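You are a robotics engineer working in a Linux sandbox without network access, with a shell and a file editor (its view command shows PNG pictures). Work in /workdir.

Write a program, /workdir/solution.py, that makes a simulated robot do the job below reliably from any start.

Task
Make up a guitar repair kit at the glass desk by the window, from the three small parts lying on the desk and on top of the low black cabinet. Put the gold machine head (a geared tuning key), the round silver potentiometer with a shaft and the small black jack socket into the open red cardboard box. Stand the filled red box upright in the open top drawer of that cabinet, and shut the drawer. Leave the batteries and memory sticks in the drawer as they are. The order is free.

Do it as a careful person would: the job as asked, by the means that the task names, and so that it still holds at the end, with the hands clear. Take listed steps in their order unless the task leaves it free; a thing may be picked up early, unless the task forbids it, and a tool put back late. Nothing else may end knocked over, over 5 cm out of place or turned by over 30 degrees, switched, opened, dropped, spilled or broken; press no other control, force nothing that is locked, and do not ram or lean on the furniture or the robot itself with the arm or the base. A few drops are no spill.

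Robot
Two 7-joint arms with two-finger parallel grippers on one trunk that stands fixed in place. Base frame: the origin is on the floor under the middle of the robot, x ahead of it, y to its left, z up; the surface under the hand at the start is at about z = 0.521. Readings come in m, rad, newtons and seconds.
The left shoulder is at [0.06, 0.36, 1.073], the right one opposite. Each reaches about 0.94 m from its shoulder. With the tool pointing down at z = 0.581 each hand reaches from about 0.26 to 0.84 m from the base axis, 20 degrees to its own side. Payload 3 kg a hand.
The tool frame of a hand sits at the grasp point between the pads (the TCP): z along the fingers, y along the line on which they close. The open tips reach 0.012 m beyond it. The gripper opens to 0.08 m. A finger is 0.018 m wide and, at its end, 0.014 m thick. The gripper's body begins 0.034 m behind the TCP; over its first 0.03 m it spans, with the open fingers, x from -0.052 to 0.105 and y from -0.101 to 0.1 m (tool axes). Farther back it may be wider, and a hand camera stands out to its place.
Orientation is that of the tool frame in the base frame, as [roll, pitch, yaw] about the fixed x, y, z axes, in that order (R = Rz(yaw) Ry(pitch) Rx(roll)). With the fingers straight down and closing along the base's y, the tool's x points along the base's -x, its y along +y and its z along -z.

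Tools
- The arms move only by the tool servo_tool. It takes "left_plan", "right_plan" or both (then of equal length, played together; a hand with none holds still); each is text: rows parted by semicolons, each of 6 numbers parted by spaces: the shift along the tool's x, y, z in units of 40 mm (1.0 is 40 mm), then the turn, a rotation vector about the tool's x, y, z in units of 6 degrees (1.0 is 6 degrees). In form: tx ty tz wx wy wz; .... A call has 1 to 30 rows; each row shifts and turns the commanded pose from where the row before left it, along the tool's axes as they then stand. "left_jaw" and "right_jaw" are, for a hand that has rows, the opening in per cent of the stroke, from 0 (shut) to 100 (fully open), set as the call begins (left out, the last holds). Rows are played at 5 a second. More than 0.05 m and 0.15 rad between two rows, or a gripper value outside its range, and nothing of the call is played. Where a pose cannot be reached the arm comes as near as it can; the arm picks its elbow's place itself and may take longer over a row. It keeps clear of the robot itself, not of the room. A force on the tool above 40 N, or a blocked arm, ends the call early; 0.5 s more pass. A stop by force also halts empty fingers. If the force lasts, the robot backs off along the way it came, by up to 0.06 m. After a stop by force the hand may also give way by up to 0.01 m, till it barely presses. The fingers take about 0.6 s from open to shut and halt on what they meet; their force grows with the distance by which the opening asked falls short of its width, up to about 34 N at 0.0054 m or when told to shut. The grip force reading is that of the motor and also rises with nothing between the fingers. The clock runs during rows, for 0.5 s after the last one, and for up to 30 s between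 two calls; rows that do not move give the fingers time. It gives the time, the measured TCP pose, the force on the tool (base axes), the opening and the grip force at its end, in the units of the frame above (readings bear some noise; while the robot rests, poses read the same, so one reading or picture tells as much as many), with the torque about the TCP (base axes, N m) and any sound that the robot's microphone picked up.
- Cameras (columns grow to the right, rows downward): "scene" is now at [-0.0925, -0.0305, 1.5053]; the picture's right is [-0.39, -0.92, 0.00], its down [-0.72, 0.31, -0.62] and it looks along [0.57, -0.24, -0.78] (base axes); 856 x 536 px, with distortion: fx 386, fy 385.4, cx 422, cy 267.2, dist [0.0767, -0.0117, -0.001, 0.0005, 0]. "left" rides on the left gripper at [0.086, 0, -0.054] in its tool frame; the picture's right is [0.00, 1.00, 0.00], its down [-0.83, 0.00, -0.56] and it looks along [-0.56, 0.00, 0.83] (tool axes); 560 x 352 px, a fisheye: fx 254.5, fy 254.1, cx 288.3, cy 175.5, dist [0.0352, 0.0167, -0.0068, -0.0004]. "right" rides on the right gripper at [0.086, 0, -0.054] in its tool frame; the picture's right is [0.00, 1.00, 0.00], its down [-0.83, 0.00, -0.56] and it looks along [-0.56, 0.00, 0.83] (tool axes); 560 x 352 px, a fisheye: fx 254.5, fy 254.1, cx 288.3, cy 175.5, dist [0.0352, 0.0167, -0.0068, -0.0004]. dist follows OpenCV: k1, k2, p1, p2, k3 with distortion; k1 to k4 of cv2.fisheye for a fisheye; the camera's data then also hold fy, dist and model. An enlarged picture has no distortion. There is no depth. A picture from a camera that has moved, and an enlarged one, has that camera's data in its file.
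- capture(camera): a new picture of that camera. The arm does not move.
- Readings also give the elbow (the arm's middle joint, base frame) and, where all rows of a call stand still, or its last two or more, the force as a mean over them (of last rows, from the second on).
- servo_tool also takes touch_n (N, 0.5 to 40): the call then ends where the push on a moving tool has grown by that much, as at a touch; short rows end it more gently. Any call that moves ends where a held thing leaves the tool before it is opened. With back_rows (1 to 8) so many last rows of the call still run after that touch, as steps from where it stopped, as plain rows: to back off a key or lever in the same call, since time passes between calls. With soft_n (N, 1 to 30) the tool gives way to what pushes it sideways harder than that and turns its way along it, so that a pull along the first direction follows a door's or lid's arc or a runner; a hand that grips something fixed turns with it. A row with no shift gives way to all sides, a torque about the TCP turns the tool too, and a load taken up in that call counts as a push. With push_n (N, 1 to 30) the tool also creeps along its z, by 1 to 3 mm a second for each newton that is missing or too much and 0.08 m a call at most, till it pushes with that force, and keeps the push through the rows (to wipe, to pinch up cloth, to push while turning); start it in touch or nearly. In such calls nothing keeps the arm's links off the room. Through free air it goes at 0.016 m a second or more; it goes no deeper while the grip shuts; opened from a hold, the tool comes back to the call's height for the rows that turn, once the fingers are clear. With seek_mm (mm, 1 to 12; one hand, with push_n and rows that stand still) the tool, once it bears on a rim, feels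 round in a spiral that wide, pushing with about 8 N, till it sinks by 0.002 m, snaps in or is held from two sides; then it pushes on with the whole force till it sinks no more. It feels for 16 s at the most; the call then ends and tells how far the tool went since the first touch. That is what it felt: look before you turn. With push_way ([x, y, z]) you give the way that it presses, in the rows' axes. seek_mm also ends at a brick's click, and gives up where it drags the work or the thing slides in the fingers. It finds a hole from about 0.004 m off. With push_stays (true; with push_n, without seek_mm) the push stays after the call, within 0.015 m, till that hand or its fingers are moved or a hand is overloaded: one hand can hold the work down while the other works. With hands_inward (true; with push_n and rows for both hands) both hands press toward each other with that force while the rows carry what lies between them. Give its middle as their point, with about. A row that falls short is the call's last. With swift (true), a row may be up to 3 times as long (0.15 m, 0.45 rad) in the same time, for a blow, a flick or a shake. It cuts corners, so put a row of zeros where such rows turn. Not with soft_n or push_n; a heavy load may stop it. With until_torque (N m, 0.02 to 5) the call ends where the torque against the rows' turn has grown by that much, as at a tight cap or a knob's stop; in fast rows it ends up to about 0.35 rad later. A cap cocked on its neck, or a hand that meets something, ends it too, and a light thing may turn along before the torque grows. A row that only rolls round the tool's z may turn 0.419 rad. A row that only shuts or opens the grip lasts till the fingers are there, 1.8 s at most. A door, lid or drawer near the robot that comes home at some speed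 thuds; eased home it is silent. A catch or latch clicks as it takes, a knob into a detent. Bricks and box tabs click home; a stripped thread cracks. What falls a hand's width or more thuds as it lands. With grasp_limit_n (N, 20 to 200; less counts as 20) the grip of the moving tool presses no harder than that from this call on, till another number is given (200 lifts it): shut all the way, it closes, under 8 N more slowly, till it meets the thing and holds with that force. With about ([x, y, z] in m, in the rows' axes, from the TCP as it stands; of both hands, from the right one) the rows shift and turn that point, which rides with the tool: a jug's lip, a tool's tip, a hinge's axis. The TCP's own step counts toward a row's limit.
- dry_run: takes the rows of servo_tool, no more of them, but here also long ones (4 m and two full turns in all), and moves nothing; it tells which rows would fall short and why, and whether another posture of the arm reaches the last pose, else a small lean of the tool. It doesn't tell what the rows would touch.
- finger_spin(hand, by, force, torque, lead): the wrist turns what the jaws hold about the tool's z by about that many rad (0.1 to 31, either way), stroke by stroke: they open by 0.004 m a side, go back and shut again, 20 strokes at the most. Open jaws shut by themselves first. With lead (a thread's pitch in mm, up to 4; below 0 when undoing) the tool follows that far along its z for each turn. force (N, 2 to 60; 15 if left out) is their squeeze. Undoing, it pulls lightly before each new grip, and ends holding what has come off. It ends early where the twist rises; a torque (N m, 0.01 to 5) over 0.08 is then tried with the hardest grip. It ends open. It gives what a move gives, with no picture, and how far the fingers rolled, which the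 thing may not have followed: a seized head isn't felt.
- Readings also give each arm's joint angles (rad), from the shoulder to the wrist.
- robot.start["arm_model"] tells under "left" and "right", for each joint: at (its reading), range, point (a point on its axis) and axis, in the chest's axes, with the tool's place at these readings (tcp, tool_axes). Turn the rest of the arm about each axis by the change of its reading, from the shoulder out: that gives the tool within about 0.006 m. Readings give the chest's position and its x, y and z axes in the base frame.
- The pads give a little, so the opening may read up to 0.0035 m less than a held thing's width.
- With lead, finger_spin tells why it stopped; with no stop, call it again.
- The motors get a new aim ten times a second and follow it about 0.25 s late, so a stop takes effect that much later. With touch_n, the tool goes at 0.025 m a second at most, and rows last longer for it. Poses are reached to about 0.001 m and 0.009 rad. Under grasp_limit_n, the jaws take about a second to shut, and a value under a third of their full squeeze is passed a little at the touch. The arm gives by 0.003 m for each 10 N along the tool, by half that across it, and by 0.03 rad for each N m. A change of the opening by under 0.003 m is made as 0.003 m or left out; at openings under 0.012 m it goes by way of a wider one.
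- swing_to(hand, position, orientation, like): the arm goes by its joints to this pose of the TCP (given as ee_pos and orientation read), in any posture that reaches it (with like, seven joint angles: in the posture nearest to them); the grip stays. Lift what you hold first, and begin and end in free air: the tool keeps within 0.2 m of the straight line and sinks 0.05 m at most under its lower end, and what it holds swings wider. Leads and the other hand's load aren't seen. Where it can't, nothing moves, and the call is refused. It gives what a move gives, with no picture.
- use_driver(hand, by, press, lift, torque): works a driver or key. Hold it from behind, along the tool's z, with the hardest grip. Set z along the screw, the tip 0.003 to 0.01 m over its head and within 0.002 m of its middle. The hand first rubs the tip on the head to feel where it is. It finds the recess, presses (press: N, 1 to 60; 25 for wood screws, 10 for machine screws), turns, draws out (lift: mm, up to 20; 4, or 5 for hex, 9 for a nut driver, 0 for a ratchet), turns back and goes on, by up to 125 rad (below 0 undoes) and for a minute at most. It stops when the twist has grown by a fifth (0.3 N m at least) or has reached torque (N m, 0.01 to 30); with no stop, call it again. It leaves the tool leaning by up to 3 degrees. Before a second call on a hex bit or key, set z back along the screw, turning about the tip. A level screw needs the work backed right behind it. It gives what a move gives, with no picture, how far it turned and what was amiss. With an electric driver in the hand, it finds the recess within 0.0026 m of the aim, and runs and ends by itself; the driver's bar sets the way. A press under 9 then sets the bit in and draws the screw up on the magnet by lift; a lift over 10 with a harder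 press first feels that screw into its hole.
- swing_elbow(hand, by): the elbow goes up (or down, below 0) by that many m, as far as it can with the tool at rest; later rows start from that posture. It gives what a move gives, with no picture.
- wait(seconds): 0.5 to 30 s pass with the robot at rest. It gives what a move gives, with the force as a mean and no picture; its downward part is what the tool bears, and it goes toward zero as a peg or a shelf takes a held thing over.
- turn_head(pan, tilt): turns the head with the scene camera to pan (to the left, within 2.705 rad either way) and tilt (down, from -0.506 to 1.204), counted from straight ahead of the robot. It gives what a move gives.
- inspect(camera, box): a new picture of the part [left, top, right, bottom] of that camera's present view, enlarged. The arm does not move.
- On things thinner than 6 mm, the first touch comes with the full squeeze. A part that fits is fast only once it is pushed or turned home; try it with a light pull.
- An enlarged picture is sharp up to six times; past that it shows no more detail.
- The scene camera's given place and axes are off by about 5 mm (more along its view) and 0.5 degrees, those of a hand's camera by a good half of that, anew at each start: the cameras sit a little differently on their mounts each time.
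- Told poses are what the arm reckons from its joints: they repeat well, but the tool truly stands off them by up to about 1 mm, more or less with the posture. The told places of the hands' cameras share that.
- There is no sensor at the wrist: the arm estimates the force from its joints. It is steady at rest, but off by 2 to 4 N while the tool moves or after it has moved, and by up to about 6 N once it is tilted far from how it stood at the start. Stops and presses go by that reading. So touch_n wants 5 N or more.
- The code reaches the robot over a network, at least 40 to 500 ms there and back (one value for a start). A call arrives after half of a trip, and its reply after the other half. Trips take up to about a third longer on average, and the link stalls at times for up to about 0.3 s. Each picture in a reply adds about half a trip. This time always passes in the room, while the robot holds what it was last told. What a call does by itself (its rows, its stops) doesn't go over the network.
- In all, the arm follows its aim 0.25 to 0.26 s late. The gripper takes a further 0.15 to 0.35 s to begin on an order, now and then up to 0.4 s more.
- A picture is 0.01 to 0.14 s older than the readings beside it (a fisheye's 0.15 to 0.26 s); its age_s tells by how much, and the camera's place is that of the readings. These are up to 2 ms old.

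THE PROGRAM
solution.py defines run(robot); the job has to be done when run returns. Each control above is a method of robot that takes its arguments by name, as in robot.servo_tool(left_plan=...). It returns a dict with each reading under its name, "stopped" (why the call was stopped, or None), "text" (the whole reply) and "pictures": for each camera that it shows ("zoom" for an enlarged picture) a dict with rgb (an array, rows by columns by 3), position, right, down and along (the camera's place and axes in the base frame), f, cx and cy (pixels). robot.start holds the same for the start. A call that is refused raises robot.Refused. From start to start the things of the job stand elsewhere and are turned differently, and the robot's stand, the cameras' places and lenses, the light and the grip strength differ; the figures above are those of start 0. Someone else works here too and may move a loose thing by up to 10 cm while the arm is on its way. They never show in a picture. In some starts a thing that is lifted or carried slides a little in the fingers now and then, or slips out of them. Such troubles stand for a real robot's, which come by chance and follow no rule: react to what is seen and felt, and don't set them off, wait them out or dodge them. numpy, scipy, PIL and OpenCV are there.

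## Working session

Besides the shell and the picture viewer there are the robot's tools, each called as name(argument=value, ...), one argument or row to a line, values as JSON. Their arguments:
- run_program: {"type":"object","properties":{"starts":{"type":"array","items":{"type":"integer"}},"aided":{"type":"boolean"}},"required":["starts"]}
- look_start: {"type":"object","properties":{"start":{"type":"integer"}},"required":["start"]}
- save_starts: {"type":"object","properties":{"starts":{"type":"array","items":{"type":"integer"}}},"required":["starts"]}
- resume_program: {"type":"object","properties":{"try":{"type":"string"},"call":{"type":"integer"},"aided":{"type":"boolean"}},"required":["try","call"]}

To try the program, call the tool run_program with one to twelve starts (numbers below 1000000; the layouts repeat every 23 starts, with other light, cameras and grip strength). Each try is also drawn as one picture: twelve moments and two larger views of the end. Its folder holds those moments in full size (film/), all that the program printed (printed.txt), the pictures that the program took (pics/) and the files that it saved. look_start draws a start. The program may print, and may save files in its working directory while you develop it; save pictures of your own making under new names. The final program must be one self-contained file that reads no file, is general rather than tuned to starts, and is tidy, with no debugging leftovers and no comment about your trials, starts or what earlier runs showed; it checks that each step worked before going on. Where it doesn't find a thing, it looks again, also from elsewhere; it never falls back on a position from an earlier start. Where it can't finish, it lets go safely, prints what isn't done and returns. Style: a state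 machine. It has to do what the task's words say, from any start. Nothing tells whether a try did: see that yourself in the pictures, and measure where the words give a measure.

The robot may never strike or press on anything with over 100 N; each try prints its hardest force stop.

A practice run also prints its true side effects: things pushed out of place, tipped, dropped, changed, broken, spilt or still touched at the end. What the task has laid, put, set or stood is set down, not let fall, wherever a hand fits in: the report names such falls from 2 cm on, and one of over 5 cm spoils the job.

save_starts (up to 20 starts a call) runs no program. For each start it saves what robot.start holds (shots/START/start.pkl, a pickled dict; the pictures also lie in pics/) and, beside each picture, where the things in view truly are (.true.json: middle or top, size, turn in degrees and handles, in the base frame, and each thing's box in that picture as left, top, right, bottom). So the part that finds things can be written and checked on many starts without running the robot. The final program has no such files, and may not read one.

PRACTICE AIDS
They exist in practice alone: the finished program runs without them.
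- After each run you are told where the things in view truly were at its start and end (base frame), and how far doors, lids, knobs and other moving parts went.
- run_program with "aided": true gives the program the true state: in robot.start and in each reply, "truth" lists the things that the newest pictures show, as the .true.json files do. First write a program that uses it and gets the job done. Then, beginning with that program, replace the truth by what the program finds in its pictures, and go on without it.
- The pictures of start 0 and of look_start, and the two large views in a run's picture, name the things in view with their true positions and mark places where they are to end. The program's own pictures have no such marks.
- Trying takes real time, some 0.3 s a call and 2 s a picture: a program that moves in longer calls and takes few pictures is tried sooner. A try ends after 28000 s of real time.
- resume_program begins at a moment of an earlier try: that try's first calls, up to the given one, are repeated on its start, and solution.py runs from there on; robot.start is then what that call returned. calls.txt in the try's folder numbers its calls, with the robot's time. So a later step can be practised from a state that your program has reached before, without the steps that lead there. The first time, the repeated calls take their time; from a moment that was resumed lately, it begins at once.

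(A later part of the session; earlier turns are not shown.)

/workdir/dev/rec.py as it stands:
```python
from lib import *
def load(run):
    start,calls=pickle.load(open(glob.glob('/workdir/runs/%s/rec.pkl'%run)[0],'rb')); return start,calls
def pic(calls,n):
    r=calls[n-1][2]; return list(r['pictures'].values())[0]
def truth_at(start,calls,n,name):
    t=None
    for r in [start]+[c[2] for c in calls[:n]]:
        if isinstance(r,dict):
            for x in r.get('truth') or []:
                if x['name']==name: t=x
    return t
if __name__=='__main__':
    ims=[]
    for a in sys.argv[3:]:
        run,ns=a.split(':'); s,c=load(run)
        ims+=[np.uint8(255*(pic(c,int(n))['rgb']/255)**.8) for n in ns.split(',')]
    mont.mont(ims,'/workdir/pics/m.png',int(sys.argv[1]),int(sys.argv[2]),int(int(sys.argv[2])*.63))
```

```bash
sed -n 900,1340p /workdir/solution.py
```

```text
    def reading(self, key):
        return np.array(self.machine.now[f"{self.name}_{key}"], float)

    @property
    def pose(self):
        return pose(Rotation.from_euler("xyz", self.reading("orientation")).as_matrix(), self.reading("ee_pos"))

    @property
    def joints(self):
        return self.reading("joint angles")

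    @property
    def opening(self):
        return float(self.reading("grip_width"))

    def camera(self):
        return self.lens.moved(self.pose)

    def bulk(self):
        """Balls that fill the gripper and what it holds."""
        return np.r_[hand_balls(self.opening), self.load.balls if self.load else np.zeros((0, 4))]

    def holds(self):
        return self.load is not None and self.opening > max(0.002, self.load.width - 0.015)

    def effort(self, q):
        return np.linalg.norm((q - self.joints) * JOINT_EFFORT, axis=-1)

    def play(self, rows, **options):
        plan = "; ".join(" ".join(f"{v:.5f}" for v in row) for row in rows)
        return self.machine.act("servo_tool", **{f"{self.name}_plan": plan}, **options)

    def follow(self, poses, **options):
        """Move the tool through the poses; returns why it stopped early, if it did."""
        chain = np.r_[self.pose[None], poses]
        steps = np.linalg.inv(chain[:-1]) @ chain[1:]
        rows = np.c_[steps[:, :3, 3] / 0.04, Rotation.from_matrix(steps[:, :3, :3]).as_rotvec(degrees=True) / 6]
        for batch in np.array_split(rows, math.ceil(len(rows) / 30)):
            stopped = self.play(batch, **options)
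            if stopped:
                if self.load:
                    self.machine.act("wait", seconds=0.8)  # time for the jaws to shut, should the load be gone
                return stopped
        return None

    def move(self, target, step=0.02, **options):
        return self.follow(between(self.pose, target, step), **options)

    def set_jaws(self, opening, **options):
        jaw = {f"{self.name}_jaw": float(np.clip(100 * opening / JAW_STROKE, 0, 100))}
        self.play(np.zeros((1, 6)), **jaw, **options)

    def travel(self, goal, obstacles):
        """Go through free air to a posture."""
        route = self.route(self.joints, goal, self.bulk(), obstacles)
        if route is None:
            raise Setback(f"the {self.name} arm has no clear way")
        for a, b in zip(route, route[1:]):
            for q in np.linspace(a, b, math.ceil(np.linalg.norm((b - a) * JOINT_EFFORT) / 0.5 + 1e-9) + 1)[1:]:
                T = self.forward(q)
                try:
                    stopped = self.machine.act("swing_to", hand=self.name, position=T[:3, 3].tolist(), like=q.tolist(),
                                               orientation=Rotation.from_matrix(T[:3, :3]).as_euler("xyz").tolist())
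                except self.machine.robot.Refused:
                    stopped = self.move(T)
                if stopped or gap(self.pose, T) > 0.02:
                    raise Setback(f"the {self.name} arm was held up on its way")


# ---------------------------------------------------------------- where the tool goes

HOVER = 0.09
FIRM_BITE, EASY_SPAN = 0.004, 0.038
TILTS = (0, 0.25, 0.5, 0.65, -0.25, -0.5, -0.7, -0.8, -0.9, -1.0, -1.1, -1.2)
RIM = (0.060, 0.025)
BOX_WALLS = [slab(-0.07, 0.07, RIM[1], 0.035, 0, BOX_HEIGHT), slab(-0.07, 0.07, -0.035, -RIM[1], 0, BOX_HEIGHT),
             slab(RIM[0], 0.07, -0.035, 0.035, 0, BOX_HEIGHT), slab(-0.07, -RIM[0], -0.035, 0.035, 0, BOX_HEIGHT)]

# The tool's poses, in the box's frame, when it puts a part in and when it takes the box.
FILLING = pose(tool_axes(np.array([np.pi / 2, -np.pi / 2])), 0.05 * UP)
GRIPPING = pose(tool_axes(*grid([0, np.pi], [0, 0.4, -0.4]).T), 0.06 * UP)


@dataclass
class Reach:
    """A straight way from a hovering pose down to the pose in which the jaws shut or open."""
    hover: np.ndarray
    pose: np.ndarray
    posture: np.ndarray
    opening: float = JAW_STROKE  # of the jaws on the way
    width: float = 0.064         # of the thing between the pads
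    bite: float = 0.01           # how far inside the pads it is touched
    sweep: float = 0.0           # how far the shutting jaws push it sideways
    span: float = 0.0            # of fingers and thing across the box's mouth


class Load:
    """A thing in the hand."""

    def __init__(self, thing, grip, tool, width):
        self.thing, self.grip, self.width = thing, grip, width
        self.seat = shifted(np.linalg.inv(tool) @ thing.pose, [0, grip.sweep, 0])
        edge = thing.shape.points
        self.balls = as_balls(apply(self.seat, edge[::len(edge) // 80]), 0.001)


def backed(T, distance):
    return T @ pose(p=[0, 0, -distance])


def ranked(hand, hovers, poses, worth, in_hand, obstacles):
    """Those straight ways that the arm can go clear of everything: (index, Reach), the best first."""
    ways = np.stack([hovers, pose(poses[:, :3, :3], (hovers + poses)[:, :3, 3] / 2), poses], 1)
    q, room = hand.workable(ways, in_hand, obstacles)
    order = np.argsort(0.0004 * hand.effort(q) - worth)
    return [(i, Reach(hovers[i], poses[i], q[i])) for i in order if room[i] > 0.002]


def pad_bites(shape, T, axes):
    """Try the pads all over a part, for each orientation of the tool.

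    Gives the tool's offsets from the part's middle in its own axes, the widths between the pads, and how
    far inside the pads two squarely opposed contacts lie.
    """
    cell = 0.002
    ticks = np.arange(-16, 17) * cell
    offsets, to_part = grid(ticks, [0], ticks), T[:3, :3].T @ axes
    ends = shape.crossing(shape.middle + offsets @ to_part.transpose(0, 2, 1), to_part[:, None, :, 1])
    near, far = np.clip(ends, -1, 1).reshape(2, -1, len(ticks), len(ticks))
    low, high = (sign * ndimage.maximum_filter(np.maximum.accumulate(sign * side, 2), (1, 11, 13), mode="nearest")
                 for sign, side in ((-1, near), (1, far)))
    x, z = np.abs(np.meshgrid(ticks[12:21], ticks[11:22], indexing="ij"))
    depth = np.minimum(np.minimum(0.009 - x, 0.7 * (0.01 - z)), 0.007)
    bites = ndimage.grey_dilation(2 * (far - near), structure=depth[None], mode="nearest") - 2 * np.abs(high - low)
    offsets = offsets + (high + low).reshape(len(axes), -1, 1) * [0, 0.5, 0] - [0, 0, FINGERTIP - 0.01]
    return offsets, (high - low).reshape(len(axes), -1), bites.reshape(len(axes), -1)


def part_grip(hand, part, obstacles):
    """The best grip on a part: firm, upright, slim across the box's mouth, and with the part hanging low.

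    A part just out of reach is taken off centre, so that the finger that reaches farther sweeps it in.
    """
    shape, T = part.shape, part.pose
    flat = T[:3, np.abs(T[2, :3]).argmin()]
    headings, tilts = grid(heading_of(flat) + np.arange(36) * np.pi / 18, TILTS).T
    axes, middle = tool_axes(headings, tilts), apply(T, shape.middle)
    offsets, widths, bites = pad_bites(shape, T, axes)
    centred = pose(axes[:, None], middle + offsets @ axes.transpose(0, 2, 1))
    extent = (apply(T, shape.corners) - middle) @ axes
    top, bottom = (end[:, None] - offsets[..., 2] for end in (extent[..., 2].min(1), extent[..., 2].max(1)))
    lowest = (axes[:, 2] @ hand_balls(0)[:, :3].T - hand_balls(0)[:, 3]).min(1)
    possible = (bites > 0) & (top > -0.03) & (centred[..., 2, 3] + lowest[:, None] > part.spot[2] + 0.0028)
    worth = bites + 0.05 * np.minimum(bottom, 0.044) - 0.02 * np.abs(offsets[..., 0])
    spans = sum(np.maximum((side * extent[..., 0]).max(1)[:, None] - side * offsets[..., 0], 0.012) for side in (1, -1))
    worth -= 0.1 * np.maximum(spans - 0.026, 0) + 0.3 * np.maximum(spans - EASY_SPAN, 0)
    worth -= 0.002 * np.abs(tilts)[:, None]
    worth -= sum(0.002 * (swivel(axes, failed)[:, None] < 0.3) for failed in part.failed_grips)
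    grips = []
    for opening, sweep in [(0.056, 0), (0.036, 0)] + [(JAW_STROKE, s) for s in (0.013, -0.013, 0.024, -0.024)]:
        poses = shifted(centred, sweep * axes[:, None, :, 1])
        usable = possible & (widths < opening - 0.015 - 2 * abs(sweep))
        usable[usable] = hand.shortfall(poses[usable]) < 0
        turns = np.flatnonzero(usable.any(1))
        best = turns, np.where(usable, worth, -1)[turns].argmax(1)
        ways = ranked(hand, backed(poses[best], HOVER), poses[best], worth[best], hand_balls(opening), obstacles)
        for i, way in ways[:1]:
            width, bite, span = (values[best][i] for values in (widths, bites, spans))
            grips.append(replace(way, opening=opening, sweep=sweep, width=width, bite=bite, span=span))
        if grips and grips[-1].bite >= FIRM_BITE:
            break
    return max(grips, key=lambda grip: min(grip.bite, FIRM_BITE) - 0.05 * abs(grip.sweep), default=None)


def box_grips(hand, T, obstacles):
    """Grips across the width of the box at pose T, the best first."""
    headings, tilts, along, height = grid([0, np.pi], np.linspace(-0.6, 0.6, 7), np.linspace(-0.03, 0.03, 5),
                                          [0.048, 0.054, 0.06, 0.066]).T
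    holds = pose(tool_axes(headings, tilts), np.c_[along, 0 * along, height])
    free = clearance(carried(holds, PALM), [slab(-0.068, 0.068, -0.03, 0.03, 0, BOX_HEIGHT)]) > 0.003
    worth = -0.005 * np.abs(tilts) - 0.1 * np.abs(along) - 0.15 * height
    poses = T @ holds[free]
    hovers = shifted(backed(poses, 0.03), 0.05 * UP)
    return [grip for _, grip in ranked(hand, hovers, poses, worth[free], hand_balls(JAW_STROKE), obstacles)]


def set_downs(hand, seat, goals, obstacles):
    """Ways of standing the box at the goals when it sits in the hand like this; earlier goals are preferred."""
    poses = goals @ np.linalg.inv(seat)
    worth = -0.0001 * np.arange(len(goals))
    ways = ranked(hand, shifted(poses, 0.08 * UP), poses, worth, hand_balls(JAW_STROKE), obstacles)
    rises = np.clip(hand.pose[2, 3] - poses[:, 2, 3], CARRY_GAP, 0.04)
    return [replace(way, hover=shifted(way.pose, rises[i] * UP)) for i, way in ways]


def drops(hand, box, inside, obstacles):
    """Ways of lowering the held part deep into the box, clear of its walls and of the parts `inside`."""
    load = hand.load
    opening, hang = hand.opening + 0.008, load.balls[:, 2].max()
    slews = np.radians([side + slew for side in (90, -90) for slew in (0, 15, -15, 30, -30)])
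    headings, along, across = grid(slews, np.arange(-7, 8) * 0.005, np.arange(-6, 7) * 0.0025).T
    places = pose(tool_axes(headings), np.c_[along, across, np.full_like(along, max(BOX_HEIGHT - 0.03, hang + 0.004))])
    walls = [clearance(carried(places, balls), BOX_WALLS) for balls in (finger_balls(opening), load.balls)]
    middles = apply(places @ load.seat, load.thing.shape.middle[None])[:, 0, :2]
    apart = np.min([np.abs(middles[:, 0] - other) for other in inside] + [0.02 + np.abs(middles[:, 0])], 0)
    worth = np.minimum(np.minimum(*walls), 0.005) + 0.05 * np.add(*walls) + 0.25 * apart - 0.3 * np.abs(middles[:, 1])
    worth += 0.002 * (np.linalg.norm(((box @ places)[:, :2, 3] - hand.pose[:2, 3]), axis=1) < 0.015)
    best = worth.reshape(len(slews), -1).argmax(1) + np.arange(0, len(worth), len(worth) // len(slews))
    best = best[np.minimum(*walls)[best] > 0.001]
    poses = box @ places[best]
    hovers = shifted(poses, (BOX_HEIGHT + hang + 0.028 - places[best, 2, 3:]) * UP)
    ways = ranked(hand, hovers, poses, worth[best], hand.bulk(), obstacles)
    return [replace(way, opening=opening) for _, way in ways]


def serves(hand, boxes, approaches, obstacles):
    """For many poses of the box: whether the hand comes down on it in one of these ways, with reach to spare."""
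    spare = shifted(boxes, 0.02 * unit((boxes[:, :3, 3] - hand.shoulder) * [1, 1, 0]))
    ways = (boxes[:, None, None] @ approaches[:, None] @ pose(p=[[0, 0, -HOVER], [0, 0, 0]])).reshape(-1, 2, 4, 4)
    served = (hand.shortfall(spare[:, None] @ approaches) < 0).ravel()
    served[served] = hand.workable(ways[served], hand_balls(0.03), obstacles)[1] > 0.002
    return served.reshape(len(boxes), len(approaches)).any(1)


def intrusion(hand, part, boxes):
    """How far the box, at each of many poses, stands in the way of the arm that reaches for a part."""
    way = hand.shoulder - part.spot
    far = np.linalg.norm(way) > 0.88
    lane = capsule(part.spot + 0.04 * UP, part.spot + 0.04 * UP + 0.4 * far * unit(way), 0.15 if far else 0.06)
    return np.maximum(0, -clearance(carried(boxes, as_balls(BOX.points[::8])), [lane]))


def vantage(hand, spot, distance, obstacles, screens, tried):
    """A posture from which the hand's camera looks down on a spot, away from the `tried` eye points."""
    headings, tilts, gazes, ranges = grid(np.arange(12) * np.pi / 6, [0.3, 0, -0.35, -0.7, -1.1], [0.1, 0.45],
                                          [distance, 1.4 * distance]).T
    axes, sights = tool_axes(headings, tilts), tool_axes(headings, tilts + gazes)[:, :, 2]
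    eyes = spot - ranges[:, None] * sights
    poses = pose(axes, eyes - axes @ hand.lens.eye)
    q, room = hand.workable(poses[:, None], hand.bulk(), obstacles)
    worth = -np.maximum(sights[:, 2], -0.9) - 0.06 * hand.effort(q) - ranges
    surroundings = spot + turn(UP, np.arange(12) * np.pi / 6) @ [distance / 2, 0, 0]
    worth += 0.3 * hand.lens.shows(apply(np.linalg.inv(poses), surroundings)).mean(1)
    worth -= sum(0.5 * np.exp(-np.linalg.norm(eyes - eye, axis=1) / 0.1) for eye in tried)
    usable = (room > 0.025) & in_sight(eyes, spot + 0.01 * UP, screens)
    return q[np.where(usable, worth, -np.inf).argmax()] if usable.any() else None


def drawer_push(hand, room, obstacles):
    """The shut fingers' way down in front of the drawer, and their pose when it is home; or None."""
    aside, headings, first, last = grid([0.1, 0.06, 0.01, -0.04, -0.08], [0, np.pi], [0, 0.3], [0.5, 0.65]).T

    def pushing(opening, tilts):
        axes = tool_axes(headings, tilts * np.cos(headings))
        face = 0.002 - opening - 0.009 * np.cos(tilts) - FINGERTIP * np.sin(tilts)
        return room.frame @ pose(axes, np.c_[face, aside, np.full_like(face, FRONT_Z - 0.009)])

    starts = pushing(room.opening + 0.035, last if room.opening < 0.1 else first)
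    ends, hovers = pushing(0, last), shifted(starts, 0.09 * UP)
    worth = 0.02 * np.abs(aside - 0.005) - 0.001 * (first + last + headings)
    for i, way in ranked(hand, hovers, starts, worth, hand_balls(0), obstacles + room.drawer()):
        path = hand.track(np.r_[between(way.hover, way.pose, 0.03), between(way.pose, ends[i], 0.03)], way.posture)
        if path is not None and clearance(hand.balls(path, PALM), obstacles).min() > 0.005:
            return way, ends[i]
    return None


# ---------------------------------------------------------------- the job

MOST_STEPS, MOST_SETBACKS, MOST_STAGINGS, MOST_FALSE_LEADS, MOST_RETAKES = 100, 20, 8, 6, 3


class Job:
    """The state machine: each state does one step, checks it, and returns the next state."""

    def __init__(self, robot):
        self.machine = Machine(robot)
        self.hands = self.machine.hands
        self.room = None
        self.box, self.parts = Thing(BOX), [Thing(shape) for shape in PARTS]
        self.things = [self.box, *self.parts]
        self.hand = self.part = None
        self.goals = None  # where the box is to be staged
        self.inside = []   # where along the box the packed parts lie
        self.stagings = self.setbacks = 0
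        self.stowed = self.shut = False

    def run(self):
        state = self.survey
        for _ in range(MOST_STEPS):
            try:
                state = state()
            except (Setback, self.machine.robot.Refused) as trouble:
                print(f"{state.__name__}: {trouble}")
                self.setbacks += 1
                state = self.recover if self.setbacks < MOST_SETBACKS else None
            if state is None:
                break
        self.finish()

    # ---- states

    def survey(self):
        """Find the furniture; if the first pictures leave doubt, turn the head for more."""
        views = [self.machine.unveiled(picture) for picture in self.machine.robot.start["pictures"].values()]
        room = Room(views)
        pan = self.machine.now["head pan, tilt"][0]
        for offsets in ((-0.4, 0.4), (-1.0, 1.0)):
            if room.lead < 1.2:
                views += [self.machine.turn_head(pan + offset, 0.85) for offset in offsets]
                room = Room(views)
        if room.lead < 0.4:
            print("The desk and the cabinet were not found.")
            return None
        self.room = room
        return self.search

    def search(self):
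        """Look for what is missing: where it last was, all over with the head, then with the hands."""
        tried = []
        for thing in self.missing():
            for look in range(3):
                if thing.trace is not None and thing.pose is None:
                    thing.lose(tumbled=look == 2)
                    self.scan_by_hand(thing.trace, tried)
        for by_hand in (False, True, True):
            for spot in self.tiles_by_promise():
                if self.missing():
                    self.scan_by_hand(spot, tried) if by_hand else self.scan_by_head(spot)
            for thing in self.missing():
                if thing.left_at_box:
                    print(f"The {thing.name} left the hand at the box's mouth and lies nowhere outside it.")
                    thing.packed = True
                elif thing.guess and len(thing.empty_spots) < MOST_FALSE_LEADS:
                    thing.found_at(thing.guess.pose)
                else:
                    thing.lose(tumbled=by_hand)
        for thing in self.missing():
            print(f"The {thing.name} was not found.")
            thing.given_up = True
        return self.choose

    def choose(self):
        """Decide on the next step, and on the hand for it.

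        The porter takes the box to the drawer; fillers can put a part into the box where it now stands.
        If the porter is no filler, its own parts are deferred until the box stands in the drawer.
        """
        box = self.box
        if self.missing():
            return self.search
        if box.given_up:
            return None
        loose = [part for part in self.parts if part.pose is not None and not part.given_up]
        self.stowed = self.in_drawer(box.pose)
        if self.stowed and not loose:
            return self.shut_drawer
        scenery, places = self.scenery(box), self.drawer_places()
        porters = [hand for hand in self.nearest_hands(self.room.frame[:3, 3])
                   if serves(hand, places[:6], GRIPPING, scenery).any()]
        if not porters:
            raise Setback("no hand reaches into the drawer")
        ready = [hand for hand in porters if self.box_grip(hand, places, scenery)]
        fillers = [hand for hand in self.hands if serves(hand, box.pose[None], FILLING, scenery)[0]]
        porter = (ready or porters)[0]
        deferred = None if porter in fillers else porter
        tasks = sorted(((part, self.taker(part, fillers)) for part in loose),
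                       key=lambda task: (task[1] is deferred, len(task[0].failed_grips) // 2, task[1] is porter))
        if not tasks or (ready and not self.stowed and all(hand is deferred for _, hand in tasks)):
            self.hand = porter
            return self.stow_box if ready else self.restage([(porter, GRIPPING)], tasks)
        self.part, self.hand = tasks[0]
        needs = [(self.hand, FILLING), (porter, GRIPPING), (tasks[-1][1], FILLING)]
        if self.hand not in fillers:
            return self.restage(needs, tasks)
        in_the_way = intrusion(self.hand, self.part, box.pose[None])[0] > 0.02
        if (not ready and self.stagings == 0) or (in_the_way and self.stagings <= len(self.part.failed_grips)):
            return self.restage(needs, tasks, otherwise=self.pick_part)
        return self.pick_part

    def restage(self, needs, tasks, otherwise=None):
        """Pick places for the box that serve as many of the needs as can be, and the hand that takes it there."""
        self.stagings += 1
        scenery = self.scenery(self.box)
        handover = [[(needs[0][0], GRIPPING)]] * (otherwise is None)
        for wanted in ([needs[:n] for n in range(len(needs), 0, -1)] + handover) * (self.stagings <= MOST_STAGINGS):
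            goals = self.staging_places(wanted, tasks)
            for hand in self.nearest_hands(self.box.spot):
                if len(goals) and self.box_grip(hand, goals, scenery):
                    self.hand, self.goals = hand, goals
                    return self.stage_box
        if otherwise is None:
            (tasks[0][0] if tasks else self.box).given_up = True
            raise Setback("there is no place for the box that the hands can work at")
        return otherwise

    def stage_box(self):
        """Stand the box where the hands that need it can work over it."""
        self.move_box(self.hand, self.goals)
        return self.choose

    def pick_part(self):
        """Measure the part from close by and grip it."""
        hand, part = self.hand, self.part

        def plan():
            grips = (part_grip(hand, part, self.obstacles(hand, part, margin=margin)) for margin in (0.012, 0.004))
            return next(filter(None, grips), None)

        grip = self.hover_over(hand, part, plan)
        self.take(hand, part, grip)
        part.left_at_box = False
        awkward = grip.sweep or grip.span > EASY_SPAN or (grip.bite < FIRM_BITE and hand.shortfall(grip.pose) > -0.01)
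        return self.draw_nearer if awkward and part.retakes < MOST_RETAKES else self.put_part

    def draw_nearer(self):
        """Bring a part that could only be taken awkwardly to a nearer and freer place, to take it anew."""
        hand, part = self.hand, self.part
        part.retakes += 1
        slews, lengths = grid(np.linspace(-1.6, 1.6, 9), [0.07, 0.04]).T
        shifts = lengths[:, None] * (turn(UP, slews) @ unit((hand.shoulder - part.spot) * [1, 1, 0]))
        raised, obstacles = shifted(hand.pose, 0.003 * UP), self.obstacles(hand, margin=0.004)
        goals, spots = shifted(raised, shifts), part.spot + shifts
        q, reached = hand.solve(goals, hand.joints)
        room = clearance(hand.balls(q, PALM), obstacles)
        usable = reached & (room > 0) & (self.room.inset(spots, part.spot[2]) > 0.04)
        if not usable.any():
            return self.put_part
        ring = as_balls(turn(UP, np.arange(24) * np.pi / 12) @ [0.11, 0, 0.04])
        freedom = (clearance(carried(pose(p=spots), ring)[..., None, :], obstacles) > 0).mean(1)
        worth = np.minimum(room, 0.03) + 0.1 * freedom - np.maximum(hand.shortfall(goals), -0.06)
        goal = goals[np.where(usable, worth, -1).argmax()]
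        hand.follow(np.r_[raised[None], between(raised, goal, 0.004)], touch_n=10)
        self.set_down(hand, shifted(hand.pose, -0.003 * UP), hand.opening + 0.02)
        return self.choose

    def put_part(self):
        """Carry the part over the box, lower it in and let go."""
        hand, part, box = self.hand, self.part, self.box
        self.lift(hand)
```

```bash
sed -n 1340,1795p /workdir/solution.py
```

```text
        self.lift(hand)
        avoid = list(self.inside)
        for _ in range(6):
            self.carry(hand, drops(hand, box.pose, avoid, self.obstacles(hand, box)))
            self.measure(box, hand)
            ways = drops(hand, box.pose, avoid, self.obstacles(hand, box))
            way = next((way for way in ways if self.is_at(hand, way.hover)), None)
            if way is None:
                continue
            self.haul(hand, between(hand.pose, way.hover, 0.005))
            hand.way_out = way.hover
            hand.move(way.pose, 0.005, touch_n=6)
            self.check_load(hand)
            x, _, z = self.in_box(hand.pose @ hand.load.seat, part.shape.middle)
            if max(z, self.in_box(hand.pose)[2]) < BOX_HEIGHT - 0.005:
                self.let_go(hand, way.opening)
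                return self.check_box
            avoid.append(x)
            self.haul(hand, between(hand.pose, way.hover, 0.01))
            hand.way_out = None
        raise Setback(f"the {part.name} does not go into the box")

    def check_box(self):
        """The part is packed only if the box is seen to stand round the place where it was let go."""
        part = self.part
        part.pose, part.packed, part.left_at_box = None, False, True
        self.measure(self.box, self.hand)
        part.packed = bool((np.abs(self.in_box(pose(p=part.trace))[:2]) < RIM).all())
        return self.choose

    def stow_box(self):
        """Stand the box in the free front part of the drawer."""
        self.move_box(self.hand, self.drawer_places())
        return self.choose

    def shut_drawer(self):
        """Push the drawer's front above the handle with shut fingers, and ease it home."""
        room = self.room
        for hand in self.nearest_hands(apply(room.frame, [-0.15, 0, FRONT_Z])):
            push = drawer_push(hand, room, self.scenery(self.box, drawer=False))
            if push:
                break
        else:
            raise Setback("no hand can push the drawer")
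        way, home = push
        inward = room.frame[:3, 0]
        self.clear_for(hand)
        hand.set_jaws(0)
        hand.travel(way.posture, self.obstacles(hand))
        hand.way_out = way.hover
        hand.move(way.pose, 0.01, touch_n=8)
        if gap(hand.pose, way.pose) > 0.006:
            room.opening += 0.02
            raise Setback("the fingers met something in front of the drawer")
        stopped = (hand.move(shifted(home, -0.02 * inward), 0.005, touch_n=22)
                   or hand.move(shifted(home, 0.015 * inward), 0.001, touch_n=15))
        short = (home - hand.pose)[:3, 3] @ inward
        hand.way_out = None
        hand.move(shifted(hand.pose, -0.03 * inward), 0.01)
        hand.move(shifted(hand.pose, 0.12 * UP - 0.05 * inward))
        room.opening = max(short, 0)
        views = self.view_cabinet(hand)
        if views:
            room.opening = room.measure_drawer(views, felt=room.opening)
        if not stopped or short > 0.012 or room.opening > 0.025:
            raise Setback(f"the drawer is still about {max(short, room.opening):.3f} m open")
        self.shut = True
        return None

    def recover(self):
        """Set down what is held, and draw the hands back."""
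        for hand in self.hands:
            if hand.holds():
                self.put_back(hand)
            elif hand.way_out is not None:
                self.let_go(hand, hand.opening)
        return self.shut_drawer if self.stowed and self.room.opening < 0.2 else self.choose

    def finish(self):
        """Leave the hands empty and clear, and tell what is not done."""
        try:
            if self.room:
                self.recover()
                self.park(*self.hands)
        except (Setback, self.machine.robot.Refused) as trouble:
            print(f"finish: {trouble}")
        undone = [f"the {part.name} is not known to be in the box" for part in self.parts if not part.packed]
        undone += ["the box is not in the drawer"] * (not self.stowed) + ["the drawer is not shut"] * (not self.shut)
        print("Not done: " + "; ".join(undone) + "." if undone else "The kit is in the drawer and the drawer is shut.")

    # ---- looking

    def missing(self):
        return [thing for thing in self.things if thing.pose is None and not thing.packed and not thing.given_up]

    def placed(self):
        return [thing for thing in self.things if thing.pose is not None]

    def tiles_by_promise(self):
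        """The tiles, first those near where a missing thing last was and those near the robot."""
        hints = [thing.trace for thing in self.missing() if thing.trace is not None]
        hints = hints or [hand.shoulder for hand in self.hands]
        return sorted(self.room.tiles(), key=lambda tile: min(np.linalg.norm(tile - hint) for hint in hints))

    def sightings(self, wanted, view, centre):
        """Matches for the wanted things in a view of the surface round `centre`, the best first."""
        parts, leads = [thing for thing in wanted if thing is not self.box], []
        if self.box in wanted:
            plan = Plan(view, centre + 0.04 * UP, self.room.tile, 0.003)
            leads.append(([self.box], plan.peaks(smooth(redness(plan.rgb) * plan.valid, 8), 0.1, 0.08), 0.07))
        if parts:
            plan = Plan(view, centre + 0.008 * UP, self.room.tile, 0.0008)
            leads.append((parts, plan.peaks(plan.clutter(), 0.04, 0.1), 0.028))
        found = []
        for things, spots, span in leads:
            spots[:, 2] = centre[2]
            seen = in_sight(view.eye, spots + 0.008 * UP, self.scenery(*wanted))
            for spot in spots[seen & (self.room.inset(spots, centre[2]) > -span / 3)][:5]:
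                found += [self.match(thing, [view], spot, span) for thing in things]
        return sorted(found, key=score_of, reverse=True)

    def scan(self, view, centre):
        """Take the clear sightings of what is missing, and keep the best of the doubtful ones; one thing to a place."""
        taken = []
        for sighting in self.sightings(self.missing(), view, centre):
            thing = sighting.thing
            if thing.pose is not None or any(gap(sighting.pose, T) < 0.015 for T in taken):
                continue
            if sighting.score > SURE:
                thing.found_at(sighting.pose)
            elif sighting.score > (thing.guess.score if thing.guess else LIKELY):
                thing.guess = sighting
            else:
                continue
            taken.append(sighting.pose)

    def match(self, thing, views, spot, span):
        """A thing's likeliest pose near a spot: on a surface, seldom far from its trace or where it was not found."""
        score, T = thing.shape.match(views, spot, span, thing.rests)
        doubts = sum(np.linalg.norm((T[:3, 3] - empty)[:2]) < 0.03 for empty in thing.empty_spots)
        doubts += 0.5 * (thing.trace is not None and np.linalg.norm((T[:3, 3] - thing.trace)[:2]) > 0.15)
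        return Sighting(score * 0.7 ** doubts * (self.room.inset(T[:3, 3], spot[2]) > -0.008), T, thing)

    def scan_by_head(self, spot):
        self.park(*self.hands)
        self.scan(self.machine.picture_of(spot, self.room.tile), spot)

    def scan_by_hand(self, spot, tried):
        for hand in self.nearest_hands(spot):
            if self.move_to_see(hand, spot, 0.28, tried):
                self.scan(self.machine.picture_of(spot, self.room.tile, hand), spot)
                return

    def move_to_see(self, hand, spot, distance, tried):
        """Bring a hand's camera over a spot, and tell whether that could be done."""
        there = [thing for thing in self.placed() if np.linalg.norm(thing.spot - spot) < 0.02]
        posture = vantage(hand, spot, distance, self.scenery(), self.scenery(*there), tried)
        if posture is not None:
            self.clear_for(hand)
            hand.set_jaws(JAW_STROKE)
            hand.travel(posture, self.obstacles(hand))
            tried.append(hand.camera().eye)
        return posture is not None

    def close_up(self, thing, hand):
        return self.machine.picture_of(thing.spot, thing.shape.radius + thing.leeway, hand)

    def look_at(self, thing, hand):
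        """The best match for a thing at its place, or else a clear one round about."""
        here = self.match(thing, [self.close_up(thing, hand)], thing.spot, thing.leeway)
        if here.score > SURE:
            return here
        others = self.sightings([thing], self.machine.capture(hand.name), thing.spot)
        return next((other for other in others if other.score > SURE), here)

    def measure(self, thing, hand):
        """Measure a thing's pose.

        In glare or shade a free hand looks again from other sides. A part that may lie any way up is judged
        from three sides together, as a mirror image in the glass can pass for it from one.
        """
        eyes = [hand.camera().eye]

        def from_elsewhere():
            return not hand.load and len(eyes) < 3 and self.move_to_see(hand, thing.spot, 0.2, eyes)

        if len(thing.rests) > 1:
            views = [self.close_up(thing, hand)]
            while from_elsewhere():
                views.append(self.close_up(thing, hand))
            best, least = self.match(thing, views, thing.spot, thing.leeway), LIKELY
        else:
            best, least = self.look_at(thing, hand), LIKELY if thing is self.box else (LIKELY + SURE) / 2
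            while best.score <= SURE and from_elsewhere():
                best = max(best, self.look_at(thing, hand), key=score_of)
        if best.score < least:
            thing.empty_spots.append(thing.spot)
            thing.lose(tumbled=False)
            raise Setback(f"the {thing.name} is not where it was")
        thing.confirmed_at(best.pose)

    def view_cabinet(self, hand):
        """Measure anew where the cabinet stands; gives the views taken."""
        room = self.room
        if not self.move_to_see(hand, apply(room.frame, [-0.03, 0, FRONT_Z]), 0.28, []):
            return []
        self.machine.act("wait", seconds=0.5)
        views = [self.machine.capture(hand.name)]
        room.refine(views, 0.008)
        return views

    # ---- places and obstacles

    def scenery(self, *without, drawer=True, margin=0.012):
        """Everything that an arm must keep clear of, but for the other arm and the given things."""
        held = [hand.load.thing for hand in self.hands if hand.load]
        things = [thing.obstacle() for thing in self.placed() if thing not in (*without, *held)]
        bases = [capsule(hand.shoulder - 0.4 * UP, hand.shoulder - 0.13 * UP, 0.075) for hand in self.hands]
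        return (grown(self.room.fixtures(), margin) + self.room.furniture() + self.room.drawer() * drawer
                + grown(things, 0.6 * margin) + PLATFORM + bases)

    def obstacles(self, hand, *without, **options):
        other = self.other(hand)
        return self.scenery(*without, **options) + other.skeleton(other.joints)

    def other(self, hand):
        return self.hands[hand is self.hands[0]]

    def nearest_hands(self, spot):
        return sorted(self.hands, key=lambda hand: np.linalg.norm(spot - hand.shoulder))

    def taker(self, part, fillers):
        """The hand for a part: one that reaches both it and the box with ease, or else the nearer one."""
        hands = self.nearest_hands(part.spot)
        easy = [hand for hand in hands if hand in fillers and np.linalg.norm(part.spot - hand.shoulder) < 0.85]
        return easy[0] if easy and not part.failed_grips else hands[0]

    def box_grip(self, hand, goals, obstacles):
        """The best grip on the box with which the hand can also stand it at one of the goals."""
        grips = box_grips(hand, self.box.pose, obstacles)
        return next((grip for grip in grips[:6] + grips[6::12]
                     if set_downs(hand, np.linalg.inv(grip.pose) @ self.box.pose, goals, obstacles)), None)

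    def drawer_places(self):
        """Poses of the box in the free front part of the drawer, the neatest first."""
        x, y, headings = grid([0, 0.025, -0.025], [0, 0.03, -0.03], np.radians([0, 180, 90, 270, 45, 135, 225, 315])).T
        places = self.room.frame @ level(headings, np.c_[x + 0.15 - self.room.opening, y, np.full_like(x, DRAWER_Z)])
        return places[[self.in_drawer(T, 0.02) for T in places]]

    def in_box(self, T, point=(0, 0, 0)):
        return apply(np.linalg.inv(self.box.pose) @ T, point)

    def in_drawer(self, T, margin=-0.005):
        return bool(abs(T[2, 3] - DRAWER_Z) < 0.01 and self.room.inset(apply(T, BOX.corners), DRAWER_Z).min() > margin)

    def staging_places(self, needs, tasks):
        """Free poses for the box on the desk that serve all these needs, the easiest for the hands first."""
        x, y, headings = grid(np.arange(-0.07, 0.2, 0.03), np.arange(0.29, 0.9, 0.04), np.arange(6) * np.pi / 6).T
        places = self.room.frame @ level(headings, np.c_[x, y, np.full_like(x, DESK_Z)])
        others = self.room.fixtures() + [part.obstacle() for part in self.parts if part.pose is not None]
        outline = apply(places, BOX.points[::8])
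        free = (self.room.inset(outline, DESK_Z).min(1) > 0.02) & (clearance(as_balls(outline), others) > 0.05)
        for hand, approaches in needs:
            free &= (hand.shortfall(places[:, None] @ approaches) < -0.015).any(1)
        places = places[free]
        strain = np.max([np.linalg.norm(places[:, :3, 3] - hand.shoulder, axis=1) for hand, _ in needs], 0)
        cost = np.maximum(strain, 0.68) + 0.1 * np.linalg.norm(places[:, :3, 3] - self.box.spot, axis=1)
        places = places[np.argsort(cost + sum(2 * intrusion(hand, part, places) for part, hand in tasks))[:30]]
        for hand, approaches in needs:
            places = places[serves(hand, places, approaches, self.scenery(self.box))]
        return np.stack([places, places @ level(np.pi, [0, 0, 0])], 1).reshape(-1, 4, 4)

    # ---- moving

    def park(self, *hands):
        """Fold the arms away to their own sides."""
        for hand in hands:
            poses = hand.round_shoulder(hand.side * np.radians([50, 40, 60, 30, 70, 20]), 0.38, 0.03)
            q, room = hand.workable(poses[:, None], hand.bulk(), self.scenery())
            if hand.effort(q).min() > 0.1:
                hand.travel(q[np.minimum(room, 0.05).argmax()], self.obstacles(hand))

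    def clear_for(self, hand):
        self.park(self.other(hand))

    @staticmethod
    def is_at(hand, T):
        return gap(hand.pose, T) < 0.025 and swivel(hand.pose, T) < 0.3 and hand.track([T], hand.joints) is not None

    def hover_over(self, hand, thing, plan):
        """Go over a thing and look, until the grip planned from the last good look starts where the hand is."""
        self.clear_for(hand)
        grip = plan()
        if grip:
            self.approach(hand, thing, grip)
        if grip or self.move_to_see(hand, thing.spot, 0.2, []):
            self.measure(thing, hand)
            for _ in range(3):
                grip, spot = plan(), thing.spot
                if grip is None:
                    break
                if self.is_at(hand, grip.hover):
                    return grip
                self.approach(hand, thing, grip)
                sighting = self.look_at(thing, hand)
                if sighting.score > SURE:
                    thing.found_at(sighting.pose)
                hover, down = shifted(np.array([grip.hover, grip.pose]), thing.spot - spot)
                if gap(down, grip.pose) < 0.007 and hand.shortfall(down) < 0:
                    return replace(grip, hover=hover, pose=down)
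        thing.failed_grips.append(hand.pose)
        thing.given_up = len(thing.failed_grips) > 4
        raise Setback(f"the {hand.name} hand has no grip on the {thing.name}")

    def approach(self, hand, thing, grip):
        hand.set_jaws(grip.opening)
        try:
            hand.travel(grip.posture, self.obstacles(hand))
        except Setback:
            thing.failed_grips.append(grip.pose)
            raise

    def take(self, hand, thing, grip):
        """Go down round a thing and shut the jaws; on the box only so far at first that a miss can't tip it."""
        hand.move(grip.hover, 0.01, **{f"{hand.name}_jaw": 100 * grip.opening / JAW_STROKE})
        hand.way_out = grip.hover
        hand.move(grip.pose, 0.005, touch_n=8)
        if gap(hand.pose, grip.pose) > 0.004:
            self.let_be(hand, thing, grip, "met something above")
        for opening, force in ((grip.width - 0.011, 25), (0, 25)) if thing is self.box else ((0, 200),):
            hand.set_jaws(opening, grasp_limit_n=force)
            if hand.opening < 0.002:
                thing.empty_spots.append(thing.spot)
            if hand.opening < 0.002 or abs(hand.opening - grip.width) > 0.006:
                self.let_be(hand, thing, grip, "missed")
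        hand.load = Load(thing, grip, hand.pose, hand.opening)

    @staticmethod
    def let_be(hand, thing, grip, why):
        hand.set_jaws(grip.opening)
        thing.lose(tumbled=bool(thing.failed_grips) or thing.pose[2, 2] < 0.99)
        thing.failed_grips.append(grip.pose)
        raise Setback(f"the fingers {why} the {thing.name}")

    def check_load(self, hand):
        """If the load has gone, note where it may have landed."""
        if hand.load and not hand.holds():
            thing, T = hand.load.thing, hand.pose @ hand.load.seat
            if thing is not self.box and self.box.pose is not None:
                thing.left_at_box = bool((np.abs(self.in_box(T, thing.shape.middle)[:2]) < np.add(RIM, 0.03)).all())
            if thing is self.box:
                hand.way_out = shifted(hand.pose, 0.05 * UP)
            self.note_release(hand)
            thing.lose(tumbled=apply(T, thing.shape.corners)[:, 2].min() > thing.spot[2] + 0.035)
            raise Setback(f"the {thing.name} slipped from the fingers")

    def note_release(self, hand):
        """A load that leaves the hand comes to lie under it; one let go below the box's rim is packed."""
        thing, T, hand.load = hand.load.thing, hand.pose @ hand.load.seat, None
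        lowest = apply(T, thing.shape.corners)[:, 2].min()
        thing.confirmed_at(shifted(T, (self.room.under(T[:3, 3])[2] - lowest) * UP))
        if thing is not self.box and self.box.pose is not None:
            middle = self.in_box(T, thing.shape.middle)
            if (np.abs(middle) < (*RIM, BOX_HEIGHT)).all():
                self.inside.append(middle[0])
                thing.packed, thing.pose = True, None

    def lift(self, hand):
        self.haul(hand, between(hand.pose, shifted(hand.pose, CARRY_GAP * UP), 0.005))
        hand.way_out = None

    def haul(self, hand, poses):
        stopped = hand.follow(poses)
        self.check_load(hand)
        if stopped or gap(hand.pose, poses[-1]) > 0.01:
            raise Setback(f"the {hand.name} hand was held up with the {hand.load.thing.name}")

    def carry(self, hand, ways):
        """Take the load to the start of the first of these ways that it can be carried to.

        The box narrows toward its rim, so the opening tells if it has slid. That is checked while it can
        still be set down.
        """
        load = hand.load
        for way in ways[:8]:
            for line in self.room.lanes(hand.pose, way.hover):
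                poses = hand.carriage(hand.joints, line, hand.bulk(), self.obstacles(hand), load.thing is self.box)
                if poses is None:
                    continue
                leaving = next((i for i, T in enumerate(poses) if self.landing(hand, T) is None), None)
                if load.thing is self.box and leaving is not None:
                    self.haul(hand, poses[:max(leaving, 1)])
                    if hand.opening < load.width - 0.0025 and load.thing.retakes < MOST_RETAKES:
                        load.thing.retakes += 1
                        raise Setback("the red box has slid in the fingers")
                self.haul(hand, poses[leaving if load.thing is self.box else 0:])
                return way
        raise Setback(f"there is no way to carry the {load.thing.name}")

    def landing(self, hand, T):
        """The tool pose just below T at which the load stands freely on a surface, or None."""
        points = apply(T, hand.load.balls[:, :3])
        height = self.room.under(points.mean(0))[2]
        drop = points[:, 2].min() - height
        free = clearance(as_balls(points - (drop - 0.005) * UP), self.scenery()) > 0
        borne = drop < 0.03 and self.room.inset(points, height).min() > 0.005
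        return shifted(T, -drop * UP) if free and borne else None

    def move_box(self, hand, goals):
        """Take the box across its width and stand it at one of the goals."""
        box = self.box
        self.take(hand, box, self.hover_over(hand, box, lambda: self.box_grip(hand, goals, self.obstacles(hand, box))))
        self.lift(hand)
        way = self.carry(hand, set_downs(hand, hand.load.seat, goals, self.obstacles(hand)))
        self.set_down(hand, way.pose, JAW_STROKE)
        self.measure(box, hand)
        if self.in_drawer(box.pose):
            self.view_cabinet(hand)

    def set_down(self, hand, T, opening):
        """Lower the load until it stands, with the tool at about pose T; then let go."""
        hand.way_out = shifted(backed(T, 0.04), 0.05 * UP)
        hand.move(shifted(T, -0.008 * UP), 0.003, touch_n=6)
        self.check_load(hand)
        self.let_go(hand, opening)

    def put_back(self, hand):
        """Set the load down where it is if there is room, or else where it was taken."""
        grip = hand.load.grip
        if hand.way_out is not None and gap(hand.pose, grip.pose) > 0.05:
            hand.move(hand.way_out, 0.01)
        hand.way_out = None
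        try:
            if self.landing(hand, hand.pose) is None and gap(hand.pose, grip.pose) > 0.03:
                self.carry(hand, [replace(grip, hover=shifted(grip.pose, CARRY_GAP * UP))])
        except Setback as trouble:
            print(f"put_back: {trouble}")
        if hand.load:
            lowest = apply(hand.pose, hand.load.balls[:, :3])[:, 2].min()
            self.set_down(hand, shifted(hand.pose, (self.room.under(hand.pose[:3, 3])[2] - lowest) * UP), grip.opening)

    def let_go(self, hand, opening):
        """Open the jaws and leave by the way out."""
        if hand.load:
            self.note_release(hand)
        hand.set_jaws(opening)
        way_out, hand.way_out = hand.way_out, None
        hand.move(way_out, 0.012)


def run(robot):
    Job(robot).run()
```

```bash
cd /workdir/runs/020_start111; ls pics | tr '\n' ' '; ls film; cat /workdir/dev/chk.py | head -60
```

```text
000_left.json 000_left.png 000_right.json 000_right.png 000_scene.json 000_scene.png 010_scene.json 010_scene.png 011_zoom.json 011_zoom.png 013_scene.json 013_scene.png 014_zoom.json 014_zoom.png 015_zoom.json 015_zoom.png 017_zoom.json 017_zoom.png 019_scene.json 019_scene.png 020_zoom.json 020_zoom.png 022_scene.json 022_scene.png 023_zoom.json 023_zoom.png 024_zoom.json 024_zoom.png 026_scene.json 026_scene.png 027_zoom.json 027_zoom.png 029_scene.json 029_scene.png 030_zoom.json 030_zoom.png 039_left.json 039_left.png 055_left.json 055_left.png 061_zoom.json 061_zoom.png 070_left.json 070_left.png 077_left.json 077_left.png 084_zoom.json 084_zoom.png 097_left.json 097_left.png 103_zoom.json 103_zoom.png 108_zoom.json 108_zoom.png 112_zoom.json 112_zoom.png 117_zoom.json 117_zoom.png 133_right.json 133_right.png 149_right.json 149_right.png 155_right.json 155_right.png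 160_zoom.json 160_zoom.png 169_right.json 169_right.png 175_right.json 175_right.png 194_right.json 194_right.png 00_0s.png
01_19s.png
02_38s.png
03_48s.png
04_66s.png
05_87s.png
06_116s.png
07_137s.png
08_169s.png
09_201s.png
10_250s.png
11_293s.png
from rec import *
N=['jack socket','two hundred fifty k potentiometer','spare machine head']
for d in sorted(glob.glob('/workdir/runs/%s_*'%sys.argv[1])):
    s,c=load(os.path.basename(d)); rel={}; box=None
    for r in [s]+[k[2] for k in c]:
        if not isinstance(r,dict): continue
        T={t['name']:t for t in r.get('truth') or []}
        if 'tea box' in T:
            box=T['tea box']; B=np.linalg.inv(level(np.radians(box['yaw']),box['centre']))
            for n in N:
                if n in T: rel[n]=((apply(B,T[n]['centre'])+[0,0,.039])*1000).round().astype(int).tolist(),round(box['centre'][2],2)
    txt=open(d+'/dev.txt').read()
    print(os.path.basename(d),*[rel.get(n) for n in N],'tilt',box.get('tilt'),'thud'*('thud' in txt),'short'*txt.count('out of reach'),[l.split()[1]+'/'+l.split()[-1] for l in txt.split('\n') if l.startswith('    drawer')],txt.split()[-1])
```

```bash
cd /workdir/runs/020_start111; python - <<'E'
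import cv2, json, numpy as np
names=['030_zoom','061_zoom','070_left','084_zoom','097_left','103_zoom']
ims=[]
for n in names:
    im=cv2.imread(f'pics/{n}.png'); 
    s=min(480/im.shape[1],340/im.shape[0]); im=cv2.resize(im,None,fx=s,fy=s)
    c=np.zeros((340,480,3),np.uint8); c[:im.shape[0],:im.shape[1]]=im
    cv2.putText(c,n,(5,18),0,.6,(0,255,255),2); ims.append(c)
cv2.imwrite('/workdir/dev/m111.png',np.vstack([np.hstack(ims[:3]),np.hstack(ims[3:])]))
print(open('pics/084_zoom.json').read()[:700])
E
```

```text
{"position": [0.9098, 0.3513, 0.9301], "right": [0.1699, -0.9854, -0.0028], "down": [-0.9658, -0.1659, -0.1996], "along": [0.1962, 0.0367, -0.9799], "f": 611.2, "cx": 301.8, "cy": 344.6, "age_s": 0.195}
```

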